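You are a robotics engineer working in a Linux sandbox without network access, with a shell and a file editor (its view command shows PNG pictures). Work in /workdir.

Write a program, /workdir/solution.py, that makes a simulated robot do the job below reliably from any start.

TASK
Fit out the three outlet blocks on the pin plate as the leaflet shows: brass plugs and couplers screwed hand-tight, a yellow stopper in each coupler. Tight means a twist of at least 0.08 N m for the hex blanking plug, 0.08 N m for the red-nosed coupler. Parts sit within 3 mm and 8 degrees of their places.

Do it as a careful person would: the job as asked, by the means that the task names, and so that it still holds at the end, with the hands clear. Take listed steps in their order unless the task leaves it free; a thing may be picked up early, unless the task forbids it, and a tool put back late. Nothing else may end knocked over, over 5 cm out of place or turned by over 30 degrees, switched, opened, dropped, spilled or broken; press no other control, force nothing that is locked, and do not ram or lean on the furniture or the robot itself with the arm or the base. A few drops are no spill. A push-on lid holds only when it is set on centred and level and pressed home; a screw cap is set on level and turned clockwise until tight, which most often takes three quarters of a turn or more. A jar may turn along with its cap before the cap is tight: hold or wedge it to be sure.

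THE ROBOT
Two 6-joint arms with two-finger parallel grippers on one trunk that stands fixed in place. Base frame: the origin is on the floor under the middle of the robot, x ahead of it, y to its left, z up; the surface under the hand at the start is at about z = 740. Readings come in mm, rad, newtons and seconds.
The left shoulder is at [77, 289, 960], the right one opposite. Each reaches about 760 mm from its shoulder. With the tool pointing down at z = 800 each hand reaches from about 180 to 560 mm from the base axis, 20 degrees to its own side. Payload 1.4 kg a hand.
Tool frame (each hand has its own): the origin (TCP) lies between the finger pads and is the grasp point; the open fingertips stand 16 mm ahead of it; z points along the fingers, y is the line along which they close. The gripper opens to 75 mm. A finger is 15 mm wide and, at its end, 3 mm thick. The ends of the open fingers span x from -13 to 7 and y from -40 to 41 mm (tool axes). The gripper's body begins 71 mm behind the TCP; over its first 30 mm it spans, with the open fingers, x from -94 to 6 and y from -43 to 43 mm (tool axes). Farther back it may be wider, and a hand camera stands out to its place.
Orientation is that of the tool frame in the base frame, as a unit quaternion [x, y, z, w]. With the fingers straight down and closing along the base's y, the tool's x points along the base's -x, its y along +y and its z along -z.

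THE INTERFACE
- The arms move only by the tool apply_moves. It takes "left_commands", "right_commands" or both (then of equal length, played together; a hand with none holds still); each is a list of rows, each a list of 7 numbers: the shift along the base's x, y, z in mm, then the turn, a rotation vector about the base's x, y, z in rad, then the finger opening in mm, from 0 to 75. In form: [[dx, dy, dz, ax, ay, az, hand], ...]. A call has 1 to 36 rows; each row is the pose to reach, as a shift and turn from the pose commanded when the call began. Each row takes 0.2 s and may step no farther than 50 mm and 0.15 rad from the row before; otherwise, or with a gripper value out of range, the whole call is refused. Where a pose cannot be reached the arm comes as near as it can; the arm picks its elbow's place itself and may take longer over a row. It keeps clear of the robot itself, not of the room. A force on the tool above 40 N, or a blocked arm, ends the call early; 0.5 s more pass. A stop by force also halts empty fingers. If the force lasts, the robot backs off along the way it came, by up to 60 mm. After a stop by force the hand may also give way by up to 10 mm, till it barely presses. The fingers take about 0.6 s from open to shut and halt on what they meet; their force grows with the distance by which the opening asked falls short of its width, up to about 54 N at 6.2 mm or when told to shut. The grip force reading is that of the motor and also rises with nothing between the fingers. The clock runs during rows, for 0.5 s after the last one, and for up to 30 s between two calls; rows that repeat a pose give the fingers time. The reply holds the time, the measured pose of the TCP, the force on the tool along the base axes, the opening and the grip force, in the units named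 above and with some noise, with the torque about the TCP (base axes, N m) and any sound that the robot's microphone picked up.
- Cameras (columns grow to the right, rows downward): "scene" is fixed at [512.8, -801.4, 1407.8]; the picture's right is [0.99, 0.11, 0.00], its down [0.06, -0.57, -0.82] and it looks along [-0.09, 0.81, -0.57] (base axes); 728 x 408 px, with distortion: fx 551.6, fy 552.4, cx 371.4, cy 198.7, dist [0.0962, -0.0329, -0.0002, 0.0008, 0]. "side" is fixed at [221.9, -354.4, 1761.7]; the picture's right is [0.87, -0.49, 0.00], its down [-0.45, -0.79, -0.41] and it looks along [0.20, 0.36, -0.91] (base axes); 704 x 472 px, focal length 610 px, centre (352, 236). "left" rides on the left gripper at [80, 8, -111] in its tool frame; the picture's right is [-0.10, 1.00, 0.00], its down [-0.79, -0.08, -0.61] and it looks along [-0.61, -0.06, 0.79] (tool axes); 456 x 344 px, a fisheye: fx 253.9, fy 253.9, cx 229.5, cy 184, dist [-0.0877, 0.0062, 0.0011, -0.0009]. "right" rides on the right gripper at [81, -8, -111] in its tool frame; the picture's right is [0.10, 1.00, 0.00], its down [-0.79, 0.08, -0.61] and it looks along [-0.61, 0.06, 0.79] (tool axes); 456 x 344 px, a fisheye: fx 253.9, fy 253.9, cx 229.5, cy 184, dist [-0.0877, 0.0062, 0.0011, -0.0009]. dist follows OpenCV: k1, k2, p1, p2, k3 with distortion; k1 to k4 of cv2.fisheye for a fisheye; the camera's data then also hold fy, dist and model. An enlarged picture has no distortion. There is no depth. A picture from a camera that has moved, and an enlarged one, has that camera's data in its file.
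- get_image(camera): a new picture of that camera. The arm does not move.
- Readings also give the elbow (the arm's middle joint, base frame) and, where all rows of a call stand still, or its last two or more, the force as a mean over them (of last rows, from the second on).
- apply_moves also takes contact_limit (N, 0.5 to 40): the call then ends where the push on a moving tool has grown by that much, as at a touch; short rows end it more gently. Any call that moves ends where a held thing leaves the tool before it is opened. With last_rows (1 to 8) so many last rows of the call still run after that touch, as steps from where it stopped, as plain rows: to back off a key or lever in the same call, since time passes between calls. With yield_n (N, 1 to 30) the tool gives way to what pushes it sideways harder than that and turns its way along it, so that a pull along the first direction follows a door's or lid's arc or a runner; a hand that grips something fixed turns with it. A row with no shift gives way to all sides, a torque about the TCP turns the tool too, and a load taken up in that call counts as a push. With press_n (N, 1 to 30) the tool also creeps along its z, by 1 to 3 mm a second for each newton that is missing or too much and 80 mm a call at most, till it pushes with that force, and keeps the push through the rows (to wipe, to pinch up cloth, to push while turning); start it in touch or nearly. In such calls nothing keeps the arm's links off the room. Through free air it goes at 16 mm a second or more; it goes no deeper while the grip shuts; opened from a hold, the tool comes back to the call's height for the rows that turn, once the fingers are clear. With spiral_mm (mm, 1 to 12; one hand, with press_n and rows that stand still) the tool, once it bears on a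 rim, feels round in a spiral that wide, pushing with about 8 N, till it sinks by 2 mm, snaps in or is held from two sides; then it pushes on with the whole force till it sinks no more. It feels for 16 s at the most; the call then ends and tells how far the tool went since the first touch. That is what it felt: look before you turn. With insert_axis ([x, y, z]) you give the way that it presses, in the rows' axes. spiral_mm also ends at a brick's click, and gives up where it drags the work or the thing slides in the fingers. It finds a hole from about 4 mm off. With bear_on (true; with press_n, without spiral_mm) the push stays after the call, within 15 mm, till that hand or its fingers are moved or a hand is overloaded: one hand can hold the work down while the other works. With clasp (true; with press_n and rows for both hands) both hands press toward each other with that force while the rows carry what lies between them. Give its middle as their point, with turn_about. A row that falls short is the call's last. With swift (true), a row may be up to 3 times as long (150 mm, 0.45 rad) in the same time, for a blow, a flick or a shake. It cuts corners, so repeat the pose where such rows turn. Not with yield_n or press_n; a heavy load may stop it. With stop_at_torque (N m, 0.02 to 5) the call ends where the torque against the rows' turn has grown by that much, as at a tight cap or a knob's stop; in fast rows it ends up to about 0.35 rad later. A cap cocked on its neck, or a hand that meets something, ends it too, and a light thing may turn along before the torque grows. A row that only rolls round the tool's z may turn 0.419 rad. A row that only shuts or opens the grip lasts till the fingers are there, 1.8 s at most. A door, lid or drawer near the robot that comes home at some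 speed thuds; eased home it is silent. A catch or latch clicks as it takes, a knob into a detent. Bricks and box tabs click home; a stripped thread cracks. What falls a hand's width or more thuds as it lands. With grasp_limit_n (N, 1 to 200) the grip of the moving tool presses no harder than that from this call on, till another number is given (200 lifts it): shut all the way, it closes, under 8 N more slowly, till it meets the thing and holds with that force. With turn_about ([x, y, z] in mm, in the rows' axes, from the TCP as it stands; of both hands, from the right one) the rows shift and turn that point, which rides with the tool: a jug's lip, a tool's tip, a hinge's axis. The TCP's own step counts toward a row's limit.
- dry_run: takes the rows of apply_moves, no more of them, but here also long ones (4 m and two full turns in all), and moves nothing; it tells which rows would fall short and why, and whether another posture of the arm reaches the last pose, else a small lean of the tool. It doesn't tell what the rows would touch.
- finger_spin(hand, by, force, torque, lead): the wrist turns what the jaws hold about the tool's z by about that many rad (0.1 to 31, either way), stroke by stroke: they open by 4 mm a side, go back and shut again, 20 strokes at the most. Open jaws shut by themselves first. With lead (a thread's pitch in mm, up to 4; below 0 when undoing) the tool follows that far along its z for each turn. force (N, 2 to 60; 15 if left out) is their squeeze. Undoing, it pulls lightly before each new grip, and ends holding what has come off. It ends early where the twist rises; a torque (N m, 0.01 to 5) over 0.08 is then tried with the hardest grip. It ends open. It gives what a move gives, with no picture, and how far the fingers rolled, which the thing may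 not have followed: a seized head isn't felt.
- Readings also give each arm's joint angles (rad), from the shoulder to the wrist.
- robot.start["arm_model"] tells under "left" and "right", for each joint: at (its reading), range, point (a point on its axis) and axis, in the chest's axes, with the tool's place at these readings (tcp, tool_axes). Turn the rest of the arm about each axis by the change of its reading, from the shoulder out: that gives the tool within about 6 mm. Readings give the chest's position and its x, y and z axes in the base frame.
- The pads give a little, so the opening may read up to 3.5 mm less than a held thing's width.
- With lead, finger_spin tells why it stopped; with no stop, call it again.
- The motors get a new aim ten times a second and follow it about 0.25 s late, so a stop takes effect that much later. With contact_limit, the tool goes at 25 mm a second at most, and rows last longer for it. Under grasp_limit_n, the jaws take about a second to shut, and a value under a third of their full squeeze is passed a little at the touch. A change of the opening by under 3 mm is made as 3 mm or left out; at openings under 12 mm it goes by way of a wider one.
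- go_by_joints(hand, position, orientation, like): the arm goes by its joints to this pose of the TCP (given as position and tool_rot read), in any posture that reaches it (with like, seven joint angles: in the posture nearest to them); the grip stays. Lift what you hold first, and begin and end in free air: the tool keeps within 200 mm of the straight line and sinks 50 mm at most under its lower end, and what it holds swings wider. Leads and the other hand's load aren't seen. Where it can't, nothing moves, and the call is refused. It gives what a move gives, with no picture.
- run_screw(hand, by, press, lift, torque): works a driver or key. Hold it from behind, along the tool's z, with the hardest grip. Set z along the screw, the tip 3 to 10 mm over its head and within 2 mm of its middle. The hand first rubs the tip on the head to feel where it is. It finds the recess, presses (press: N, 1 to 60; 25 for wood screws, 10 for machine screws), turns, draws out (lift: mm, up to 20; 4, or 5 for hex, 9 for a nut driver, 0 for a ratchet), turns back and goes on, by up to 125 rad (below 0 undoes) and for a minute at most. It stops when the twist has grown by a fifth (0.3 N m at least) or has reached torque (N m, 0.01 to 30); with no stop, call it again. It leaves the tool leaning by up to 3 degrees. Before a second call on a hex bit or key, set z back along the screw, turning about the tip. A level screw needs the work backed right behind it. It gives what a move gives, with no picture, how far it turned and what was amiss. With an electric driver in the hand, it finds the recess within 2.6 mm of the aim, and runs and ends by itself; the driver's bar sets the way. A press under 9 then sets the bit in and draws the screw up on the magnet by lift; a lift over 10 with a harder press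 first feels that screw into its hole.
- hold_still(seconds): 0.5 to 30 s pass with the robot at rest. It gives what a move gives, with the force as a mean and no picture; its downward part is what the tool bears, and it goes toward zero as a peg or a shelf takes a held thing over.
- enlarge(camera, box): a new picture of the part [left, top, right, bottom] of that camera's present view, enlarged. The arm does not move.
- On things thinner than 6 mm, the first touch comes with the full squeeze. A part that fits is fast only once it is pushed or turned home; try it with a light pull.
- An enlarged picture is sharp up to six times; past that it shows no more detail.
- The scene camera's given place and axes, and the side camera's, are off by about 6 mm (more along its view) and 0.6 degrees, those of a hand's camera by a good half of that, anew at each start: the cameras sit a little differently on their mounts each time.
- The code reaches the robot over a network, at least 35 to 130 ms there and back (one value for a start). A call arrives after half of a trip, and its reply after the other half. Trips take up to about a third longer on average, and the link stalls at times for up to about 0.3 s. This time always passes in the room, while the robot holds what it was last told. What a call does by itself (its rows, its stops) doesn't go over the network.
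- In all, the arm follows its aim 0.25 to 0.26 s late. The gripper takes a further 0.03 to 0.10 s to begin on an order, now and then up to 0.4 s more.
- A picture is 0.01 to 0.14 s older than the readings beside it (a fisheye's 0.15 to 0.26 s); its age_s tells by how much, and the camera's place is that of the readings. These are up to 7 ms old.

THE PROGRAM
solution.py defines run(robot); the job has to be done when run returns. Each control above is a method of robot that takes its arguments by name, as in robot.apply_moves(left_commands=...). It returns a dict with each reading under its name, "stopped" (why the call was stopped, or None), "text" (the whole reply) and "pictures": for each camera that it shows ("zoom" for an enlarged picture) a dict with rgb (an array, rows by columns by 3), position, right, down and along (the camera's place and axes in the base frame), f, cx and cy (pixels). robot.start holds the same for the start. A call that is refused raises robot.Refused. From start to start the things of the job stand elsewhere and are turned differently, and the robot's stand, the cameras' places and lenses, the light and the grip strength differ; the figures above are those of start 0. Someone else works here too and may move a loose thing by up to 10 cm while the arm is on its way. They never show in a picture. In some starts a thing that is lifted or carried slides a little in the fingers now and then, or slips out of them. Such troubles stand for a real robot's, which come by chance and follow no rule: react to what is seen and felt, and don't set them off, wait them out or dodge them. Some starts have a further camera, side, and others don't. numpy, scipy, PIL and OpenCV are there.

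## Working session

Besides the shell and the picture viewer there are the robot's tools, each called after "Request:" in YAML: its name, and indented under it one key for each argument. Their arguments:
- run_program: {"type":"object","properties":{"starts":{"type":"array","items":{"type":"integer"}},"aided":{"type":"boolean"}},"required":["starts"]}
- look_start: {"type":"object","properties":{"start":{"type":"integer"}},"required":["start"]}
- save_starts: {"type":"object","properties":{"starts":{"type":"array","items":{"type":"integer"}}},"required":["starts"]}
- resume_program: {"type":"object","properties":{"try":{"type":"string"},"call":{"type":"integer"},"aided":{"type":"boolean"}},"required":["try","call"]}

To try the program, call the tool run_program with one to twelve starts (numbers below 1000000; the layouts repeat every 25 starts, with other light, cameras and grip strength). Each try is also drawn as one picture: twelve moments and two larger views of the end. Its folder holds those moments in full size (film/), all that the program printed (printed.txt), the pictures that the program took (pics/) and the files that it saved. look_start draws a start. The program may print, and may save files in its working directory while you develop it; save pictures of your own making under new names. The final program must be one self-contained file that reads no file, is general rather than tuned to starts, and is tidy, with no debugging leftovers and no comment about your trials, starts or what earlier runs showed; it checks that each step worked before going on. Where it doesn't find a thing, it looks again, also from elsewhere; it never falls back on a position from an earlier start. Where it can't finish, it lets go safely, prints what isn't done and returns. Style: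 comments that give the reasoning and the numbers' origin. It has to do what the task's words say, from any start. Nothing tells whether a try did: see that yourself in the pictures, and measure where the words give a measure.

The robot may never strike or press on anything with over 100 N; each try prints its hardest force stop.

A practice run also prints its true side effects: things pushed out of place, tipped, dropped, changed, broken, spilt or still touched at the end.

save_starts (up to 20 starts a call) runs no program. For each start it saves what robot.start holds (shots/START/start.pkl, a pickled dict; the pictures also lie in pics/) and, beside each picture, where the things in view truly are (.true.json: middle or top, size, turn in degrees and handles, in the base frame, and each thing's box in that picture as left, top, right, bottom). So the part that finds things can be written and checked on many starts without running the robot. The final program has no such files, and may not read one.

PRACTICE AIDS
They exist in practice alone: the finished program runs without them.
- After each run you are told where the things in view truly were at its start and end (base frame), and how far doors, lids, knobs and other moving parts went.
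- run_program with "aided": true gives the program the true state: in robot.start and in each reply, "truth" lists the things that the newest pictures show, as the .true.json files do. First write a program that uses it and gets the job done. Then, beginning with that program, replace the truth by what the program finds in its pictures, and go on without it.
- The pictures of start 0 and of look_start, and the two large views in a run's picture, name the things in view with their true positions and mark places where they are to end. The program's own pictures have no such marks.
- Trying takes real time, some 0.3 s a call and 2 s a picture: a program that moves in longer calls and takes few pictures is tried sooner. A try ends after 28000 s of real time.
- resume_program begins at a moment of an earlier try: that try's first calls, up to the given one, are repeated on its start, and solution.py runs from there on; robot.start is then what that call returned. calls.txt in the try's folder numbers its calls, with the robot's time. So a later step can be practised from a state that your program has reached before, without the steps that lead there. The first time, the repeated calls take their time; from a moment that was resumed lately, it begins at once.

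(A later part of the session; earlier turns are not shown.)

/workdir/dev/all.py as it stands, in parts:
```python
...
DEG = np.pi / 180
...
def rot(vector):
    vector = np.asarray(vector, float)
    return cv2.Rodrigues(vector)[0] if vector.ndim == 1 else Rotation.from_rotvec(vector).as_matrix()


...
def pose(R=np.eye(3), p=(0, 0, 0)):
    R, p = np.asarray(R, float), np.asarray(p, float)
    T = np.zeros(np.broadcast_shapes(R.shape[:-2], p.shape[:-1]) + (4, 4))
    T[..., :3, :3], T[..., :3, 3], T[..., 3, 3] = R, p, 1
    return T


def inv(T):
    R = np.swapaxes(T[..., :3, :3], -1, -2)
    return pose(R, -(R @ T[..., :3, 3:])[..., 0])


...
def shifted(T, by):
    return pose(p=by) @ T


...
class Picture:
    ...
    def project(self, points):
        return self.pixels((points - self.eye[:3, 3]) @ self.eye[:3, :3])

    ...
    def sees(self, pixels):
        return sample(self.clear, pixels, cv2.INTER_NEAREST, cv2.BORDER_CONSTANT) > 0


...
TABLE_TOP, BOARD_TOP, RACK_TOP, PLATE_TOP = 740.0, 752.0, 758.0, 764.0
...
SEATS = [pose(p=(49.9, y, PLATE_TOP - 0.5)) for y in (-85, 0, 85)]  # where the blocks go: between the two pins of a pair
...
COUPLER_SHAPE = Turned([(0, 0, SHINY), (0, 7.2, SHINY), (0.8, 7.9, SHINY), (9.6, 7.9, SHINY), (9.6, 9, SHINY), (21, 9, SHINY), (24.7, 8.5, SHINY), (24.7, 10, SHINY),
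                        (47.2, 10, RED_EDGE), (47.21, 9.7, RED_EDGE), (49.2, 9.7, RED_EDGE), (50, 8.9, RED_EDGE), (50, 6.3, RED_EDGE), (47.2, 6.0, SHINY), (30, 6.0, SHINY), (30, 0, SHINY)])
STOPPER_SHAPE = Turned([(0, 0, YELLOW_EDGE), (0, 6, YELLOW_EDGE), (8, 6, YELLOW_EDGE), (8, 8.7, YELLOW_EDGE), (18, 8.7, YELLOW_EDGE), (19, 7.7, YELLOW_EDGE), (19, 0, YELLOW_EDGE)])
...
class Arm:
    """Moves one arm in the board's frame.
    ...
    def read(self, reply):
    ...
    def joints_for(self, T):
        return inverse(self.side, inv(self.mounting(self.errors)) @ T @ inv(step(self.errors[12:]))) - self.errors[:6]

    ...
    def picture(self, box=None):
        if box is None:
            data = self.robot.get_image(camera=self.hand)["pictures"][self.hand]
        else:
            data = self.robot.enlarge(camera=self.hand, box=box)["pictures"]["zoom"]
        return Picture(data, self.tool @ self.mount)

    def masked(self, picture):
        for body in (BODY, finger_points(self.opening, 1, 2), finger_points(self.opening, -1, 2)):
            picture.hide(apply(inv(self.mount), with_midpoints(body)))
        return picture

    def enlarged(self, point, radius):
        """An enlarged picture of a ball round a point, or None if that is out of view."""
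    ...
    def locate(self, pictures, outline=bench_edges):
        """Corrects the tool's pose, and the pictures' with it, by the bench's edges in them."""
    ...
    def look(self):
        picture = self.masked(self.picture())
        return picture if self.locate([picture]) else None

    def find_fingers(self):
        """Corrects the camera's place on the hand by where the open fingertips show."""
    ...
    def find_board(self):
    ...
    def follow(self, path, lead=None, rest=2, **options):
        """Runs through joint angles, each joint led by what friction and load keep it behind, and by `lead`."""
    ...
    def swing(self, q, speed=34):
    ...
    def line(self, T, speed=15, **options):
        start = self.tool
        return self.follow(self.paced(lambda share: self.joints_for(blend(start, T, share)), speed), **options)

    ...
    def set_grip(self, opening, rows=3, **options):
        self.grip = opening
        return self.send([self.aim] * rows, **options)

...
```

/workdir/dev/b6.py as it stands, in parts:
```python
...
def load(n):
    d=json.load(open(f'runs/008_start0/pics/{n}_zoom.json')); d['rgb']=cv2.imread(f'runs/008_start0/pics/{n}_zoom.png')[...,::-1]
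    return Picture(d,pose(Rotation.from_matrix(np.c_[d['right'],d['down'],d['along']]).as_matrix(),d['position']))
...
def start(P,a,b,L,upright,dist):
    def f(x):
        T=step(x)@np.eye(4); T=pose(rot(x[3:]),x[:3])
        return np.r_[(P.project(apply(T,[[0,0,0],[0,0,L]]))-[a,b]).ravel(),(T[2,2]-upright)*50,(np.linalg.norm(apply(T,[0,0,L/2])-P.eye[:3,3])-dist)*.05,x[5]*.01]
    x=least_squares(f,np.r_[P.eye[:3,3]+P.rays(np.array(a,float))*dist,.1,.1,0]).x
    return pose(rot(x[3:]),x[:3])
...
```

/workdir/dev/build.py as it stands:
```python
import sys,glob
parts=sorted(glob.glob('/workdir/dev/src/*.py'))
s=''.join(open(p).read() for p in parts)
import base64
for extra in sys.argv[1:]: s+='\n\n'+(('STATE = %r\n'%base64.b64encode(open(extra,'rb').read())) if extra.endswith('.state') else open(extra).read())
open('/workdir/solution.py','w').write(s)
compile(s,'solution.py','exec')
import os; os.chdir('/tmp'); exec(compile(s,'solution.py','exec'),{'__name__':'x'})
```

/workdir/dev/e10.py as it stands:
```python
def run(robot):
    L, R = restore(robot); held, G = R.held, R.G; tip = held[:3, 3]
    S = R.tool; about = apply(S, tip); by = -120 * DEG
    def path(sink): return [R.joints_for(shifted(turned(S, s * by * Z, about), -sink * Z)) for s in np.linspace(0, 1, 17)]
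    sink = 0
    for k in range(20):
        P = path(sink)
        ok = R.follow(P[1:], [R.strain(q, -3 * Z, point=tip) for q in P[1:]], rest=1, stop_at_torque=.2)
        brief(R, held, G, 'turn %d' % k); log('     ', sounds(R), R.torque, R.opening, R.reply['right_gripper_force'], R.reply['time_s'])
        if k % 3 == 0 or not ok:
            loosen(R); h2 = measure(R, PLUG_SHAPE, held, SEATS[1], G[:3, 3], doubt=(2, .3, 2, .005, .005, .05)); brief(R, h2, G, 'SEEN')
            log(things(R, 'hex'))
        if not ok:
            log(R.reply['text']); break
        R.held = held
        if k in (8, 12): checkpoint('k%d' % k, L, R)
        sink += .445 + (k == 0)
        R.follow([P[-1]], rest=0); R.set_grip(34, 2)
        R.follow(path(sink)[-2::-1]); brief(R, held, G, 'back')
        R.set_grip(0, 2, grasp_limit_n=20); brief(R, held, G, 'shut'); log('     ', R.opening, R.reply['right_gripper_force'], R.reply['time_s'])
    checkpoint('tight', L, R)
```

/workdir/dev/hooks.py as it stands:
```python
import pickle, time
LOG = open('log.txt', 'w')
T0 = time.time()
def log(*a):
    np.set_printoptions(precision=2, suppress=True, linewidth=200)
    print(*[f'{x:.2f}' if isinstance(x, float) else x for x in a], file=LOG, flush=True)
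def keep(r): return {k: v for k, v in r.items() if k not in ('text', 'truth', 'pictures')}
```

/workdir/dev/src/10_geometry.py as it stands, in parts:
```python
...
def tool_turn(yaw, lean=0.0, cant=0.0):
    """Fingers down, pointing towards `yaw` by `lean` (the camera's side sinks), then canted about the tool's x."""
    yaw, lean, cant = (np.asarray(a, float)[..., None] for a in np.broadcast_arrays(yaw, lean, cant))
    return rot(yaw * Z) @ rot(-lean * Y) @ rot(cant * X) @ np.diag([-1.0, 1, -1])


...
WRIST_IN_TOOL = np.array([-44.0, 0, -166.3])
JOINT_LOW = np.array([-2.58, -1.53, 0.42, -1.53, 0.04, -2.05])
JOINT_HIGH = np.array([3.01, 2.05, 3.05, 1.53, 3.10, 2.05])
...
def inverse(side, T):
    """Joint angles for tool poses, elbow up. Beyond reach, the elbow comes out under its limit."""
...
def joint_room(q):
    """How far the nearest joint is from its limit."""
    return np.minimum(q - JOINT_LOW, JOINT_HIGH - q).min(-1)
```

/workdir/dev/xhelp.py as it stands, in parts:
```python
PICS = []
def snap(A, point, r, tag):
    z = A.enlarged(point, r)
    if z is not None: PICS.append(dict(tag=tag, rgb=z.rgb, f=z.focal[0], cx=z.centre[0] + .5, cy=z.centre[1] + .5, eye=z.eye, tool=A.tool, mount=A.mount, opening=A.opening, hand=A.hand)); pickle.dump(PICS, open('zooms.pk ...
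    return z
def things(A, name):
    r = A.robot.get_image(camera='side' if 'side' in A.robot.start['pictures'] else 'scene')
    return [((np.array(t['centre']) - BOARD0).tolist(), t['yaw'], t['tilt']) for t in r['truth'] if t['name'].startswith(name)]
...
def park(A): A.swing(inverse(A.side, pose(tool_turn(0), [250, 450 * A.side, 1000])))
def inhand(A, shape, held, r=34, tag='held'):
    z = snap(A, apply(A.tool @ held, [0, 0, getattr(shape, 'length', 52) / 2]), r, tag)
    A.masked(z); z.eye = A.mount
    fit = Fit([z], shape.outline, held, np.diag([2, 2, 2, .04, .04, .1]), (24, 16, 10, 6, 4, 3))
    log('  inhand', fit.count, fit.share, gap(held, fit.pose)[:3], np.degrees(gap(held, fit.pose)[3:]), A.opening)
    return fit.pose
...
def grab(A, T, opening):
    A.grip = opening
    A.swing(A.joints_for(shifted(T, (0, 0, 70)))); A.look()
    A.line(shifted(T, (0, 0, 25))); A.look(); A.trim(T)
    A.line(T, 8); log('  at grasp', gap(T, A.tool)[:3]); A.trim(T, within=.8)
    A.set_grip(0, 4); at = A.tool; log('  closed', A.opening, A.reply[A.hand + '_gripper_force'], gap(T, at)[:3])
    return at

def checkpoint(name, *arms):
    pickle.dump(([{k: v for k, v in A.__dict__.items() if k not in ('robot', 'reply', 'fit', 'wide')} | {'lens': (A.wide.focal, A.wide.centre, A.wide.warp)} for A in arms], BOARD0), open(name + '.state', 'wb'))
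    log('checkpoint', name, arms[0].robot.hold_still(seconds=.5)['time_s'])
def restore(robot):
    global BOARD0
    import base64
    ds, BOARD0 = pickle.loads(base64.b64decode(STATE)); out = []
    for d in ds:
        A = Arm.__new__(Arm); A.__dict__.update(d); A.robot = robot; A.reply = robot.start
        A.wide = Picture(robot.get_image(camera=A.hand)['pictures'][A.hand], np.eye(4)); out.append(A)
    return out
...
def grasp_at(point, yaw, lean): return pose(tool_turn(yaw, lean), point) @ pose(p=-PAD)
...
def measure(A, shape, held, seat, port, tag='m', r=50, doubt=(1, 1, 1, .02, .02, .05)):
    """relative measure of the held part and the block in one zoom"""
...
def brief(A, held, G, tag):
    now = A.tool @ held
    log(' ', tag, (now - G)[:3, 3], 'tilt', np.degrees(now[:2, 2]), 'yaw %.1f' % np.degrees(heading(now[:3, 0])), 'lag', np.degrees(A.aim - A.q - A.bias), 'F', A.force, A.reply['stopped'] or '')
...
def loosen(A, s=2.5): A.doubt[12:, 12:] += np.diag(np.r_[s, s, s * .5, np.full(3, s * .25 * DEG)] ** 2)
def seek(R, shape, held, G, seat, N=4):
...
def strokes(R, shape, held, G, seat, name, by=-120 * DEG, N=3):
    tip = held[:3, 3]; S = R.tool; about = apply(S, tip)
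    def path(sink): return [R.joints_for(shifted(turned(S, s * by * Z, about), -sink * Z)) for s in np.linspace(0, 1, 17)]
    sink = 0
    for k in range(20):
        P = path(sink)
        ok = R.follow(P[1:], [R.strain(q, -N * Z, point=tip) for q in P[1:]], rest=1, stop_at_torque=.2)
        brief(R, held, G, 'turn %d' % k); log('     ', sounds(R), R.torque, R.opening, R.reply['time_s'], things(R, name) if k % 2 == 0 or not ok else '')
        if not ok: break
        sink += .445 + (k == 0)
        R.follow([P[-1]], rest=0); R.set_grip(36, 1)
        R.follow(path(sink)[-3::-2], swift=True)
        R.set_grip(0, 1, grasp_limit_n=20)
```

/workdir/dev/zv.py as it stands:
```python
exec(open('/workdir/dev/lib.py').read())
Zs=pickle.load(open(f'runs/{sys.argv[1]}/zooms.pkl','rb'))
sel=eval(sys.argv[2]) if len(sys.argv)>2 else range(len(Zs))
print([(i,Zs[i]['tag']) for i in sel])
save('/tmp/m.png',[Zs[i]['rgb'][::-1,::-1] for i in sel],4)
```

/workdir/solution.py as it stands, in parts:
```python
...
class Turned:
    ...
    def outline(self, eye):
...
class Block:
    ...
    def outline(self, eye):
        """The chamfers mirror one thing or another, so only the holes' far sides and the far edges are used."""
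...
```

```bash
cd /workdir && cat > dev/e11.py <<'E'
def run(robot):
    L, R = restore(robot); R.lost_aim = False
    R.set_grip(36, 1, grasp_limit_n=200); R.line(shifted(R.tool, 60 * Z)); R.look()
    B = pose(rot(-90 * DEG * Z), (85, -230, BOARD_TOP))
    T = grasp_at((85, -230, BOARD_TOP + 33), 0, .5)
    at = grab(R, T, 36); held = inv(at) @ B
    R.line(shifted(T, (0, 0, 60))); held = inhand(R, COUPLER_SHAPE, held, 36)
    held = held @ pose(rot(90 * DEG * Z))
    G = pose(rot((40 + 60) * DEG * Z), (70, 0, 789.5))
    goal = G @ inv(held)
    R.swing(R.joints_for(shifted(goal, (0, 0, 45)))); log(R.look() is not None, np.degrees(R.q))
    R.line(shifted(goal, (0, 0, 12)), 8); log(R.look() is not None); loosen(R); held = measure(R, COUPLER_SHAPE, held, SEATS[1], G[:3, 3], r=58); brief(R, held, G, 'hover')
    ok = seek(R, COUPLER_SHAPE, held, G, SEATS[1]); log(ok, things(R, 'red'))
    R.held, R.G = held, G; checkpoint('csunk', L, R)
    if not ok: return
    strokes(R, COUPLER_SHAPE, held, G, SEATS[1], 'red'); R.lost_aim = False
    R.set_grip(36, 1, grasp_limit_n=200); R.line(shifted(R.tool, 60 * Z)); R.look(); snap(R, G[:3, 3] + 20 * Z, 50, 'coupler in')
    B = pose(rot(-90 * DEG * Z), (-85, -230, BOARD_TOP))
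    T = grasp_at((-85, -230, BOARD_TOP + 20), 0, .4)
    at = grab(R, T, 36); held = inv(at) @ B
    R.line(shifted(T, (0, 0, 60))); held = inhand(R, STOPPER_SHAPE, held, 24)
    R.held = held = held @ pose(rot(90 * DEG * Z))
    R.G = G = pose(rot(40 * DEG * Z), (70, 0, 832)); goal = G @ inv(held)
    R.line(shifted(T, (0, 0, 130))); R.swing(R.joints_for(shifted(goal, (0, 0, 45)))); R.look(); log(np.degrees(R.q))
    R.line(shifted(goal, (0, 0, 12)), 8); R.look(); snap(R, G[:3, 3] - 10 * Z, 60, 'stopper'); snap(R, G[:3, 3], 24, 'stopper')
    checkpoint('stopper', L, R)
E
sed -i 's/        if not ok: break\n        sink/XX/' dev/xhelp.py
python3 - <<'E'
p='/workdir/dev/xhelp.py'
s=open(p).read()
s=s.replace("        if not ok: break\n        sink","        if not ok or R.opening < 10: break\n        sink").replace("R.follow(path(sink)[-3::-2], swift=True)","R.follow(path(sink)[-2::-1])")
open(p,'w').write(s)
E
python3 dev/build.py dev/hooks.py dev/xhelp.py runs/019_start0/tight.state dev/e11.py
```

```text
(no output)
```

Request:
resume_program:
  try: "019_start0"
  call: 136
  aided: true

```text
start 0: the program ran to its end; ended at 607 s after 170 calls; force stops 0; side effects: ob dust1 is still touched; picture: runs/021_start0/film.png
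truly, at the start (base frame, mm): twin-port outlet block middle [468.0, 235.0, 765.0], turned 0.0 degrees; yellow dust stopper middle [225.0, -190.0, 749.0], turned -95.0 degrees; twin-port outlet block middle [468.0, 322.0, 765.0], turned 0.0 degrees; yellow dust stopper middle [310.0, -195.0, 761.0], turned -90.0 degrees; twin-port outlet block middle [267.0, 216.0, 765.0], turned 33.0 degrees; yellow dust stopper middle [310.0, -250.0, 761.0], turned -90.0 degrees; hex blanking plug middle [544.0, -7.0, 763.0], turned 80.0 degrees; red-nosed coupler middle [551.0, -169.0, 760.0], turned 86.0 degrees; hex blanking plug middle [532.0, -111.0, 763.0], turned 153.0 degrees; red-nosed coupler middle [480.0, -195.0, 777.0], turned -90.0 degrees; hex blanking plug middle [395.0, -250.0, 763.0], turned -90.0 degrees; red-nosed coupler middle [527.0, -251.0, 762.0], turned -11.0 degrees; outlet parts board middle [395.0, 35.0, 749.0], turned -90.0 degrees; pin plate middle [437.0, 35.0, 762.0], turned -90.0 degrees; outlet block leaflet middle [730.0, 12.0, 873.0], turned -83.0 degrees
truly, at the end (base frame, mm): twin-port outlet block middle [433.0, 35.0, 776.0], turned -1.0 degrees; yellow dust stopper middle [225.0, -190.0, 749.0], turned -95.0 degrees; twin-port outlet block middle [468.0, 322.0, 765.0], turned 0.0 degrees; yellow dust stopper middle [459.0, 34.0, 850.0], turned -49.0 degrees; twin-port outlet block middle [267.0, 216.0, 765.0], turned 33.0 degrees; yellow dust stopper middle [310.0, -250.0, 761.0], turned -90.0 degrees; hex blanking plug middle [544.0, -7.0, 763.0], turned 80.0 degrees; red-nosed coupler middle [554.0, -169.0, 759.0], turned 85.0 degrees; hex blanking plug middle [532.0, -111.0, 763.0], turned 153.0 degrees; red-nosed coupler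 middle [465.0, 35.0, 807.0], turned 10.0 degrees; hex blanking plug middle [425.0, 35.0, 792.0], turned 16.0 degrees; red-nosed coupler middle [527.0, -251.0, 762.0], turned -12.0 degrees; pin plate middle [437.0, 35.0, 762.0], turned -90.0 degrees; outlet parts board middle [395.0, 35.0, 749.0], turned -90.0 degrees; outlet block leaflet middle [730.0, 12.0, 873.0], turned -83.0 degrees
```

```bash
cd /workdir; cat runs/021_start0/log.txt | cut -c1-170; python3 dev/zv.py 021_start0 "sorted(set([0,1,2,3]+list(range(max(0,len(Zs)-4),len(Zs)))))"; grep hold_still runs/021_start0/calls.txt
```

```text
  at grasp [-0.6  -1.11 -0.91]
  closed 18.90 54.10 [ 0.37 -0.52  0.22]
  inhand 87 0.57 [-0.09  0.   -0.01] [-0.92  0.63 -0.2 ] 18.90
False [ 33.18  62.6   34.4   76.49  61.88 -66.93]
True
    see m part 83 0.55 [ 0.24  0.08 -0.09] [-0.1   0.03 -0.22] block True 72 0.51 [ 1.79 -2.75 -0.69]
  hover [ 6.68 -5.72  6.55] tilt [0.73 1.13] yaw 100.7 lag [ 0.16 -1.32  1.36 -1.19 -0.62 -0.21] F [ 0.84  0.28 -0.43] 
  down [-0.9   0.9  -0.61] tilt [-0.12  0.01] yaw 99.6 lag [ 0.22 -1.24  1.47 -1.03 -0.41  0.41] F [3.45 1.39 1.06] 
  press [-2.14 -0.86 -1.45] tilt [0.35 0.6 ] yaw 99.6 lag [-0.13  1.22  1.34  0.18  0.49 -0.4 ] F [-4.4  0.1  2.5] 
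    see m part 100 0.65 [-0.02 -0.07  0.04] [-0.    0.01  0.02] block True 79 0.54 [-1.25  0.82  1.02]
  SEEN [-3.54  0.02 -0.37] tilt [0.57 0.47] yaw 100.3 lag [-0.13  1.22  1.34  0.18  0.49 -0.4 ] F [-4.4  0.1  2.5] 
    slide 0.3 [-1.75 -1.21  0.16] tilt [0.5  0.31] yaw 99.8 lag [-0.25  1.22  1.46 -1.94  1.75 -0.54] F [-0.7  0.4  5.1] 
    slide 0.5 [-1.42 -1.04 -0.05] tilt [0.32 0.28] yaw 99.7 lag [-0.4   1.27  1.07 -2.41  2.09 -0.79] F [-0.8  0.5  6.8] 
    slide 0.6 [ 2.11 -0.78 -2.88] tilt [-0.2   0.32] yaw 99.8 lag [-0.46  0.47  1.72 -3.03  2.27 -0.61] F [-2.6 -0.2  4.9] 
    see m part 64 0.42 [ 0.27 -0.15  0.02] [-0.09  0.14 -0.01] block True 72 0.53 [-0.92  0.56 -0.4 ]
  SEEN [-0.21  0.63 -3.74] tilt [-0.1   0.79] yaw 99.3 lag [-0.2   1.1   1.56  0.17  0.64 -0.  ] F [-1.   0.2  5.2] 
True [([157.0, -204.0, 759.0], 85.0, 116), ([71.0, 0.0, 811.0], 11.0, 0), ([132.0, -286.0, 762.0], -12.0, 91)]
checkpoint csunk 286.40
  turn 0 [ 2.57 -0.5  -4.74] tilt [0.61 0.05] yaw -21.3 lag [ 0.39  1.49  0.25  1.37 -0.42  0.41] F [-1.7 -2.1  1.2] 
      [] [ 0.04 -0.11  0.02] 18.90 290.40 [([157.0, -204.0, 759.0], 85.0, 116), ([70.0, -1.0, 810.0], -109.0, 0), ([132.0, -286.0, 762.0], -12.0, 91)]
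  turn 1 [ 1.15  0.52 -8.16] tilt [-0.07 -0.54] yaw -20.9 lag [ 0.13  2.07 -1.23  2.7  -0.7   0.2 ] F [1.5 1.  4.6] 
      [] [-0.07  0.02  0.03] 18.90 303.50 
  turn 2 [ 2.98 -0.44 -8.49] tilt [-0.07 -0.57] yaw -20.6 lag [ 0.37  2.01 -1.1   2.87 -0.55  0.72] F [-0.8 -2.   0.6] 
      [] [-0.09 -0.03  0.05] 18.90 316.40 [([158.0, -204.0, 759.0], 85.0, 115), ([70.0, -1.0, 810.0], 16.0, 0), ([132.0, -286.0, 762.0], -12.0, 91)]
  turn 3 [ 3.12  0.1  -7.11] tilt [-0.32 -0.61] yaw -20.8 lag [ 0.27  2.16 -1.03  2.72 -0.77  0.41] F [3.6 3.4 2.8] 
      [] [-0.12  0.05  0.03] 19.20 329.50 
  turn 4 [ 3.2   0.31 -7.58] tilt [ 0.07 -0.42] yaw -20.4 lag [ 0.32  1.61  0.09  1.93 -0.53  0.88] F [ 0.6 -0.6  2.2] 
      [] [-0.1   0.05  0.01] 19.20 341.70 [([158.0, -204.0, 759.0], 85.0, 115), ([71.0, 0.0, 809.0], 140.0, 0), ([132.0, -286.0, 762.0], -12.0, 91)]
  turn 5 [ 2.99 -0.08 -9.13] tilt [-0.08 -0.53] yaw -20.9 lag [ 0.31  1.8  -0.55  2.36 -0.67  0.4 ] F [3.5 3.  5.4] 
      [] [-0.15  0.04 -0.04] 18.90 354.70 
  turn 6 [  1.48  -0.05 -13.39] tilt [ 0.27 -0.62] yaw -21.0 lag [ 0.31  1.6  -0.95  2.69 -0.4   0.22] F [ 0.1 -0.5  2.2] 
      [] [-0.05  0.05  0.03] 18.90 366.80 [([158.0, -204.0, 759.0], 85.0, 115), ([69.0, -1.0, 808.0], -98.0, 0), ([132.0, -286.0, 762.0], -12.0, 91)]
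  turn 7 [ 3.8  -0.5  -9.06] tilt [-0.28 -0.39] yaw -20.9 lag [ 0.31  1.82 -0.41  2.27 -0.91  0.43] F [3.6 2.7 3.8] 
      [] [-0.17  0.05  0.05] 19.60 379.90 
  turn 8 [  1.37   0.54 -11.54] tilt [ 0.43 -0.45] yaw -20.3 lag [ 0.28  1.55 -0.2   2.04 -0.26  0.9 ] F [-0.9 -2.3  1.6] 
      [] [ 0.03 -0.06  0.13] 18.90 392.60 [([158.0, -204.0, 759.0], 85.0, 115), ([70.0, 0.0, 807.0], 18.0, 0), ([132.0, -286.0, 762.0], -12.0, 91)]
  turn 9 [  0.67   0.41 -11.88] tilt [ 0.42 -0.41] yaw -20.6 lag [ 0.21  1.6  -0.27  1.9  -0.38  0.56] F [-0.9 -2.1  1.9] 
      [] [-0.09  0.03  0.1 ] 19.20 408.80 
  turn 10 [ -0.35   0.52 -14.28] tilt [ 1.   -0.61] yaw -20.5 lag [0.34 1.29 0.   1.66 0.18 0.62] F [ 1.4  1.5 -0.5] 
      [] [-0.05  0.    0.07] 18.90 423.90 [([158.0, -204.0, 759.0], 85.0, 114), ([70.0, -1.0, 807.0], 10.0, 0), ([132.0, -286.0, 762.0], -12.0, 91)]
  turn 11 [  1.43   0.7  -12.81] tilt [ 0.16 -0.62] yaw -20.6 lag [ 0.23  1.86 -0.84  2.53 -0.4   0.53] F [-0.8 -0.6  2.6] 
      [] [-0.08  0.04  0.05] 19.20 438.80 
  turn 12 [  1.34   0.38 -11.53] tilt [ 0.31 -0.39] yaw -20.6 lag [ 0.23  1.65  0.    1.66 -0.46  0.6 ] F [2.  1.2 2.3] 
      [] [-0.1  -0.03  0.07] 19.20 454.20 [([159.0, -204.0, 759.0], 85.0, 114), ([70.0, -1.0, 807.0], 10.0, 0), ([132.0, -286.0, 762.0], -12.0, 91)]
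  turn 13 [  1.31   0.45 -13.54] tilt [ 0.39 -0.58] yaw -20.8 lag [ 0.29  1.58 -0.21  1.92 -0.31  0.41] F [-1.5 -1.9  2.4] 
      [] [-0.06 -0.03  0.14] 19.20 469.70 
  turn 14 [  1.29   0.37 -13.89] tilt [ 0.42 -0.55] yaw -20.3 lag [ 0.32  1.77 -0.56  2.29 -0.18  0.95] F [-0.7 -0.5  1. ] 
      [] [-0.05 -0.01  0.08] 19.20 486.30 [([159.0, -204.0, 759.0], 85.0, 114), ([70.0, -1.0, 807.0], 10.0, 0), ([132.0, -286.0, 762.0], -12.0, 91)]
  turn 15 [  5.18  -1.18 -14.04] tilt [-0.2 -0.5] yaw -20.9 lag [ 0.52  1.59 -0.29  2.48 -0.72  0.65] F [3.4 2.1 0.9] 
      [] [-0.05  0.01  0.06] 18.90 502.40 
  turn 16 [  1.75   0.21 -13.96] tilt [ 0.14 -0.69] yaw -20.5 lag [ 0.32  2.11 -1.08  2.67 -0.31  0.76] F [-0.6 -0.3  1.6] 
      [] [-0.09  0.02  0.07] 19.20 518.10 [([159.0, -204.0, 759.0], 85.0, 114), ([70.0, -1.0, 807.0], 10.0, 0), ([132.0, -286.0, 762.0], -12.0, 91)]
  turn 17 [  0.85   0.89 -14.79] tilt [ 0.13 -0.8 ] yaw -20.8 lag [ 0.21  2.13 -1.19  2.64 -0.34  0.28] F [-0.6 -2.5  0.8] 
      [] [-0.06  0.01  0.06] 18.90 533.50 
  turn 18 [  1.68  -0.27 -15.73] tilt [ 0.26 -0.63] yaw -20.6 lag [ 0.36  1.92 -0.89  2.49 -0.3   0.65] F [-1.  -1.1  2.3] 
      [] [-0.06 -0.02  0.04] 18.90 549.20 [([159.0, -204.0, 759.0], 85.0, 113), ([70.0, -1.0, 807.0], 10.0, 0), ([132.0, -286.0, 762.0], -12.0, 91)]
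  turn 19 [  0.89   0.76 -16.23] tilt [ 0.24 -0.78] yaw -20.7 lag [ 0.26  2.01 -1.07  2.61 -0.25  0.42] F [-1.9 -3.2  2.1] 
      [] [ 0.04 -0.01  0.06] 18.90 565.00 
  at grasp [ 0.37 -0.13  0.74]
  closed 16.60 54.10 [ 0.75 -0.42  1.01]
  inhand 15 0.28 [0.06 0.59 0.55] [ 0.87  0.31 -0.16] 16.60
[37.77 54.58 42.8  66.11 87.05 -4.09]
checkpoint stopper 606.50
[(0, 'held'), (1, 'm'), (2, 'm'), (3, 'm'), (4, 'coupler in'), (5, 'held'), (6, 'stopper'), (7, 'stopper')]
47 75.0 s hold_still
69 101.4 s hold_still
78 114.9 s hold_still
128 230.7 s hold_still
136 242.1 s hold_still
171 286.4 s hold_still
306 606.5 s hold_still
```

View /tmp/m.png

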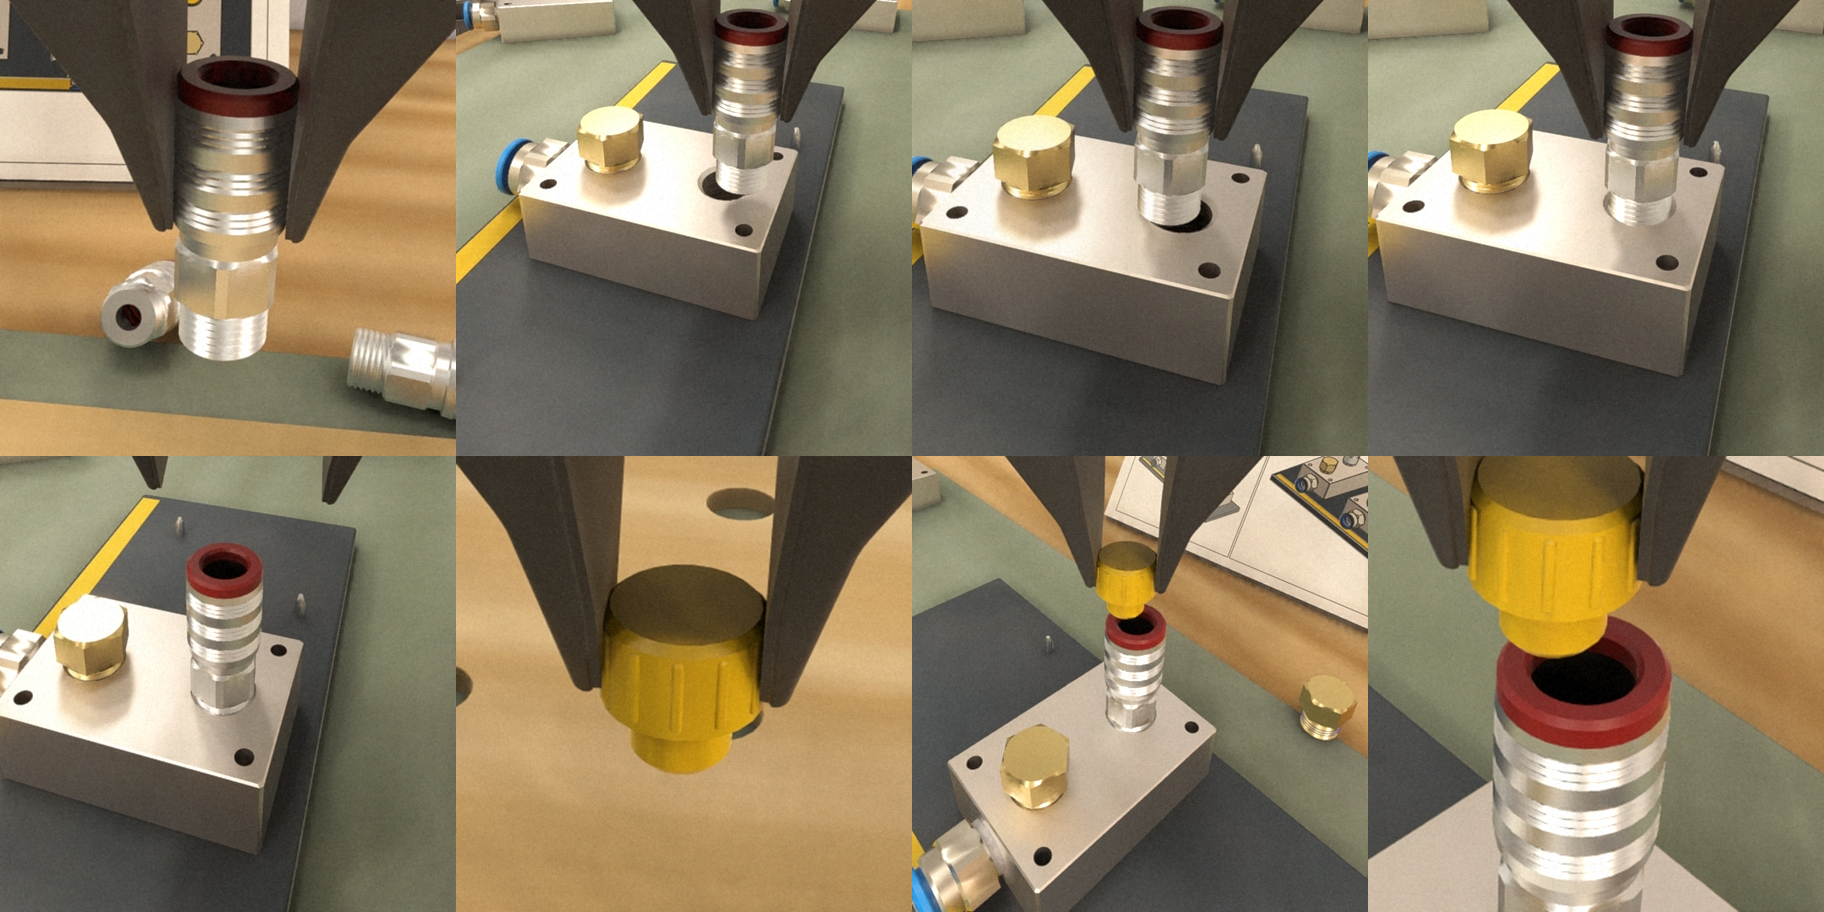

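```bash
cd /workdir && python3 - <<'E'
exec(open('/workdir/dev/lib.py').read()); exec(open('/workdir/dev/ba.py').read())
P=pickle.load(open('runs/009_start0/parts.pkl','rb')); print(type(P),len(P)); 
d=P[0] if isinstance(P,list) else P
print(d.keys() if hasattr(d,'keys') else [type(x) for x in d])
import os; print(sorted(os.listdir('runs/008_start0')), sorted(os.listdir('runs/009_start0')))
E
cat dev/b7.py | head -40; cat dev/b8.py | head -30
```

```text
<class 'list'> 2
[<class 'dict'>, <class 'numpy.ndarray'>, <class 'numpy.ndarray'>, <class 'numpy.ndarray'>, <class 'numpy.ndarray'>, <class 'numpy.ndarray'>]
['calls.txt', 'film', 'film.png', 'log.txt', 'pics', 'printed.txt', 'solution.py'] ['calls.txt', 'film', 'film.png', 'grip.pkl', 'log.txt', 'parts.pkl', 'pics', 'printed.txt', 'resp.pkl', 'solution.py']
exec(open('/workdir/dev/lib.py').read())
Zs=pickle.load(open('runs/012_start0/zooms.pkl','rb'))
ims=[]
for d in Zs[:6]:
    P=Picture(d,d['mount']); im=(255*(P.rgb/255)**.7).astype(np.uint8)
    f=Fit([P],lambda e:fingertip_edges(d['opening']),np.eye(4),np.diag([4,4,4,1,1,1])[:,:3],(26,18,12,8,5,3,3))
    print(d['hand'],d['opening'],f.count,round(f.share,2),f.pose[:3,3],np.sqrt(np.diag(f.spread))[:3])
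    if d['opening']<30:
        k=3; big=cv2.resize(im,None,fx=k,fy=k,interpolation=cv2.INTER_CUBIC)
        dots(big,(P.project(apply(f.pose,fingertip_edges(d['opening'])[:,:3]))+.5)*k-.5,(0,255,255),1); ims.append(big[280:900])
save('/tmp/m.png',ims,1)
exec(open('/workdir/dev/lib.py').read())
out=[];M=[]
for s in range(25):
    r=Still(s)
    for h in SIDE:
        A=Arm(r,h); P=Picture(r.start['pictures'][h],A.mount)
        f=Fit([P],lambda e:fingertip_edges(A.opening),np.eye(4),np.diag([3,3,3,1,1,1])[:,:3],(12,8,5,3,2,2),0.4)
        out.append(np.r_[f.pose[:3,3],f.share]); M.append(A.mount[:3,3]*[1,SIDE[h],1])
out=np.array(out);M=np.array(M); print(out[:2]); g=out[:,3]>.5
print(g.sum(),out[g].mean(0),out[g].std(0),np.median(out[g],0),np.abs(out[g]).max(0)); print(M.mean(0),M.std(0))
```

```bash
cd /workdir && cat > dev/lathe.py <<'E'
# bundle adjustment of a Turned shape: make(theta)->Turned
def lathe_rows(make):
    cache={}; picks={}
    def get(th):
        k=tuple(np.round(th,6))
        if k not in cache: cache[k]=make(th)
        return cache[k]
    def rows_of(th,eye,base=[None]):
        key=tuple(np.round(eye,4))
        S=get(th)
        if key not in picks:
            rows=S.outline(eye); d={tuple(p):i for i,p in enumerate(np.c_[S.mesh[0],S.mesh[1]])}
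            picks[key]=(rows,np.array([d[tuple(r[:6])] for r in rows]),S)
        rows,idx,S0=picks[key]
        if S.mesh.shape!=S0.mesh.shape: raise RuntimeError('topology')
        rows=rows.copy(); rows[:,:3]=S.mesh[0][idx]; return rows
    return rows_of
E
python3 - <<'E'
exec(open('/workdir/dev/lib.py').read()); exec(open('/workdir/dev/ba.py').read())
P=pickle.load(open('runs/009_start0/parts.pkl','rb'))
print(P[0][0].keys(),[x.shape for x in P[0][1:]]); print(P[0][1:])
E
grep -n "parts" -B8 runs/009_start0/solution.py | tail -30
```

```text
dict_keys(['name', 'centre', 'size', 'yaw', 'tilt', 'foot_top_z']) [(3,), (456, 456, 3), (2,), (2,), (4, 4)]
(array([ -85., -230.,  761.]), array([[[130, 123,  98],
        [126, 124,  96],
        [129, 125,  96],
        ...,
        [ 70,  60,  41],
        [ 74,  69,  47],
        [ 69,  65,  44]],

       [[126, 123,  96],
        [128, 127,  97],
        [130, 128,  99],
        ...,
        [ 74,  62,  41],
        [ 77,  66,  43],
        [ 72,  64,  38]],

       [[128, 125,  95],
        [131, 126,  96],
        [131, 128, 100],
        ...,
        [105,  88,  61],
        [107,  90,  60],
        [107,  88,  57]],

       ...,

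       [[243, 199, 133],
        [241, 198, 136],
        [237, 195, 133],
        ...,
        [255, 225, 169],
        [255, 226, 167],
        [251, 223, 167]],

       [[244, 200, 133],
        [243, 201, 137],
        [241, 199, 136],
        ...,
        [252, 223, 165],
        [254, 225, 166],
        [248, 221, 164]],

       [[246, 203, 140],
        [243, 201, 139],
        [239, 200, 136],
        ...,
        [252, 226, 166],
        [255, 225, 164],
        [254, 226, 168]]], shape=(456, 456, 3), dtype=uint8), array([1267.3, 1267.3]), array([230.1, 698.3]), array([[   0.2 ,    0.35,    0.91, -235.7 ],
       [   0.98,   -0.04,   -0.2 , -194.12],
       [  -0.03,    0.94,   -0.35,  891.35],
       [   0.  ,    0.  ,    0.  ,    1.  ]]))
600-    np.set_printoptions(precision=2, suppress=True, linewidth=200)
601-    print(*[f'{x:.2f}' if isinstance(x, float) else x for x in a], file=LOG, flush=True)
602-def keep(r): return {k: v for k, v in r.items() if k not in ('text', 'truth', 'pictures')}
603-
604-
605-def run(robot):
606-    L, R = Arm(robot, 'left'), Arm(robot, 'right')
607-    tr = {t['name']: t for t in robot.start['truth']}
608:    board = np.array(tr['outlet parts board']['centre']) * [1, 1, 0]
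--
626-        c = np.array(t['centre']) - board
627-        for a in ((-.3, .55),):
628-            T = pose(tool_turn(*a), c) @ pose(p=(0, 0, -55))
629-            if joint_room(R.joints_for(T)) < .1 or c[0] > 150: continue
630-            R.swing(R.joints_for(shifted(T, (0, 0, 40)))); R.line(T); ok = R.look()
631-            z = R.enlarged(c, 26)
632-            if z is not None and ok: shots.append((t, c, z.rgb, z.focal, z.centre, z.eye))
633-            R.line(shifted(T, (0, 0, 40)))
634:    pickle.dump(shots, open('parts.pkl', 'wb'))
```

```bash
cd /workdir && cat > dev/e12.py <<'E'
def vantage(A, point, distance):
    yaw, lean = (a.ravel() for a in np.meshgrid(np.arange(-80, 81, 10) * DEG, np.arange(-.3, .7, .05)))
    R = tool_turn(yaw, lean); sight = np.array([-.26, 0, .966])
    T = pose(R, point - R @ (A.mount[:3, 3] + distance * sight))
    q = A.joints_for(T)
    cost = np.abs(lean - .05) + .4 * np.abs(yaw) + 8 * np.maximum(.25 - joint_room(q), 0)
    return q[cost.argmin()], cost.min()
def rec(A, P, tag, **kw):
    PICS.append(dict(tag=tag, rgb=P.rgb, f=P.focal[0], fy=P.focal[1], cx=P.centre[0] + .5, cy=P.centre[1] + .5, eye=P.eye, tool=A.tool, mount=A.mount, opening=A.opening, hand=A.hand, **kw))
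    if P.warp is not None: PICS[-1].update(model='fisheye', dist=list(P.warp[3::-1]))
def run(robot):
    global BOARD0
    L, R = Arm(robot, 'left'), Arm(robot, 'right')
    TR = {}
    def note(r):
        for t in r.get('truth', []): TR[t['name'], tuple(np.round(np.array(t['centre']) / 8))] = t
    note(robot.start)
    BOARD0 = np.array([t for t in robot.start['truth'] if 'board' in t['name']][0]['centre']) * [1, 1, 0]
    tiles = [np.array([x, y, 750.]) for y in (-310, -155, 0, 155, 310) for x in (-150, 0, 150)]
    for A, B in ((L, R), (R, L)):
        park(B)
        A.swing(inverse(A.side, pose(tool_turn(0), [330, 150 * A.side, 960])))
        log('fingers', A.find_fingers(), A.fit.share, A.mount[:3, 3])
        ok = A.find_board(); log('board', ok, A.fit.count, A.fit.share)
        if not ok: continue
        todo = [t for t in tiles if (t[1] + BOARD0[1] > 0) == (A.side > 0)]
        todo.sort(key=lambda t: (t[0], abs(t[1] + BOARD0[1] - 190 * A.side)))
        zoomed = set()
        while todo:
            q, cost = vantage(A, todo[0], 270); A.swing(q)
            W = A.masked(A.picture()); before = A.tool; ok = A.locate([W]); log('look', todo[0], cost, ok, A.fit.count, A.fit.share, (A.tool - before)[:3, 3], np.degrees(A.q)); rec(A, W, 'wide', ok=ok)
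            left = []
            for i, t in enumerate(todo):
                pts = t + np.array([[x, y, 0] for x in (-75, 0, 75) for y in (-78, 0, 78)])
                seen = W.sees(W.project(pts)).mean()
                if i == 0 or (seen > .85 and np.linalg.norm(t - W.eye[:3, 3]) < 400):
                    z = A.enlarged(t, 105); log('   tile', t, seen)
                    if z is not None: rec(A, z, 'tile', at=t, ok=ok)
                    for k, th in TR.items():
                        c = np.array(th['centre']) - BOARD0
                        if k not in zoomed and np.abs(c - t)[:2].max() < 78 and th['size'][0] < 110 and W.sees(W.project(c)):
                            z = A.enlarged(c, 60 if 'block' in th['name'] else 36); zoomed.add(k)
                            if z is not None: rec(A, z, 'thing', thing=th, at=c, ok=ok)
                else: left.append(t)
            todo = left
    pickle.dump(dict(pics=PICS, board=BOARD0, truth=list(TR.values())), open('survey.pkl', 'wb'))
E
sed -i 's/JOINT_LOW = np.array(\[-2.58, -1.53, 0.42,/JOINT_LOW = np.array([-2.58, -1.53, 0.48,/' dev/src/10_geometry.py
python3 dev/build.py dev/hooks.py dev/xhelp.py dev/e12.py; df -h /workdir | tail -1; du -sh runs; cat runs/021_start0/../../shots/0/pics/*scene.true.json | head -c 900
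```

```text
/dev/vda        252G  2.0G   80G   3% /
356M	runs
{"time_s": 0.0, "things": [{"name": "twin-port outlet block", "centre": [468.0, 235.0, 765.0], "size": [100.0, 51.0, 26.0], "yaw": 0.0, "tilt": 0, "foot_top_z": [752.0, 778.0], "box": [377, 157, 424, 182]}, {"name": "yellow dust stopper", "centre": [225.0, -190.0, 749.0], "size": [18.0, 18.0, 19.0], "yaw": -95.0, "tilt": 0, "foot_top_z": [740.0, 759.0], "box": [226, 300, 238, 314]}, {"name": "twin-port outlet block", "centre": [468.0, 322.0, 765.0], "size": [100.0, 51.0, 26.0], "yaw": 0.0, "tilt": 0, "foot_top_z": [752.0, 778.0], "box": [381, 138, 425, 159]}, {"name": "yellow dust stopper", "centre": [310.0, -195.0, 761.0], "size": [18.0, 18.0, 19.0], "yaw": -90.0, "tilt": 0, "foot_top_z": [752.0, 771.0], "box": [277, 300, 289, 314]}, {"name": "twin-port outlet block", "centre": [267.0, 216.0, 765.0], "size": [100.0, 51.0, 26.0], "yaw": 33.0, "tilt": 0, "foot_top_z": [752.0, 778.0], "box
```

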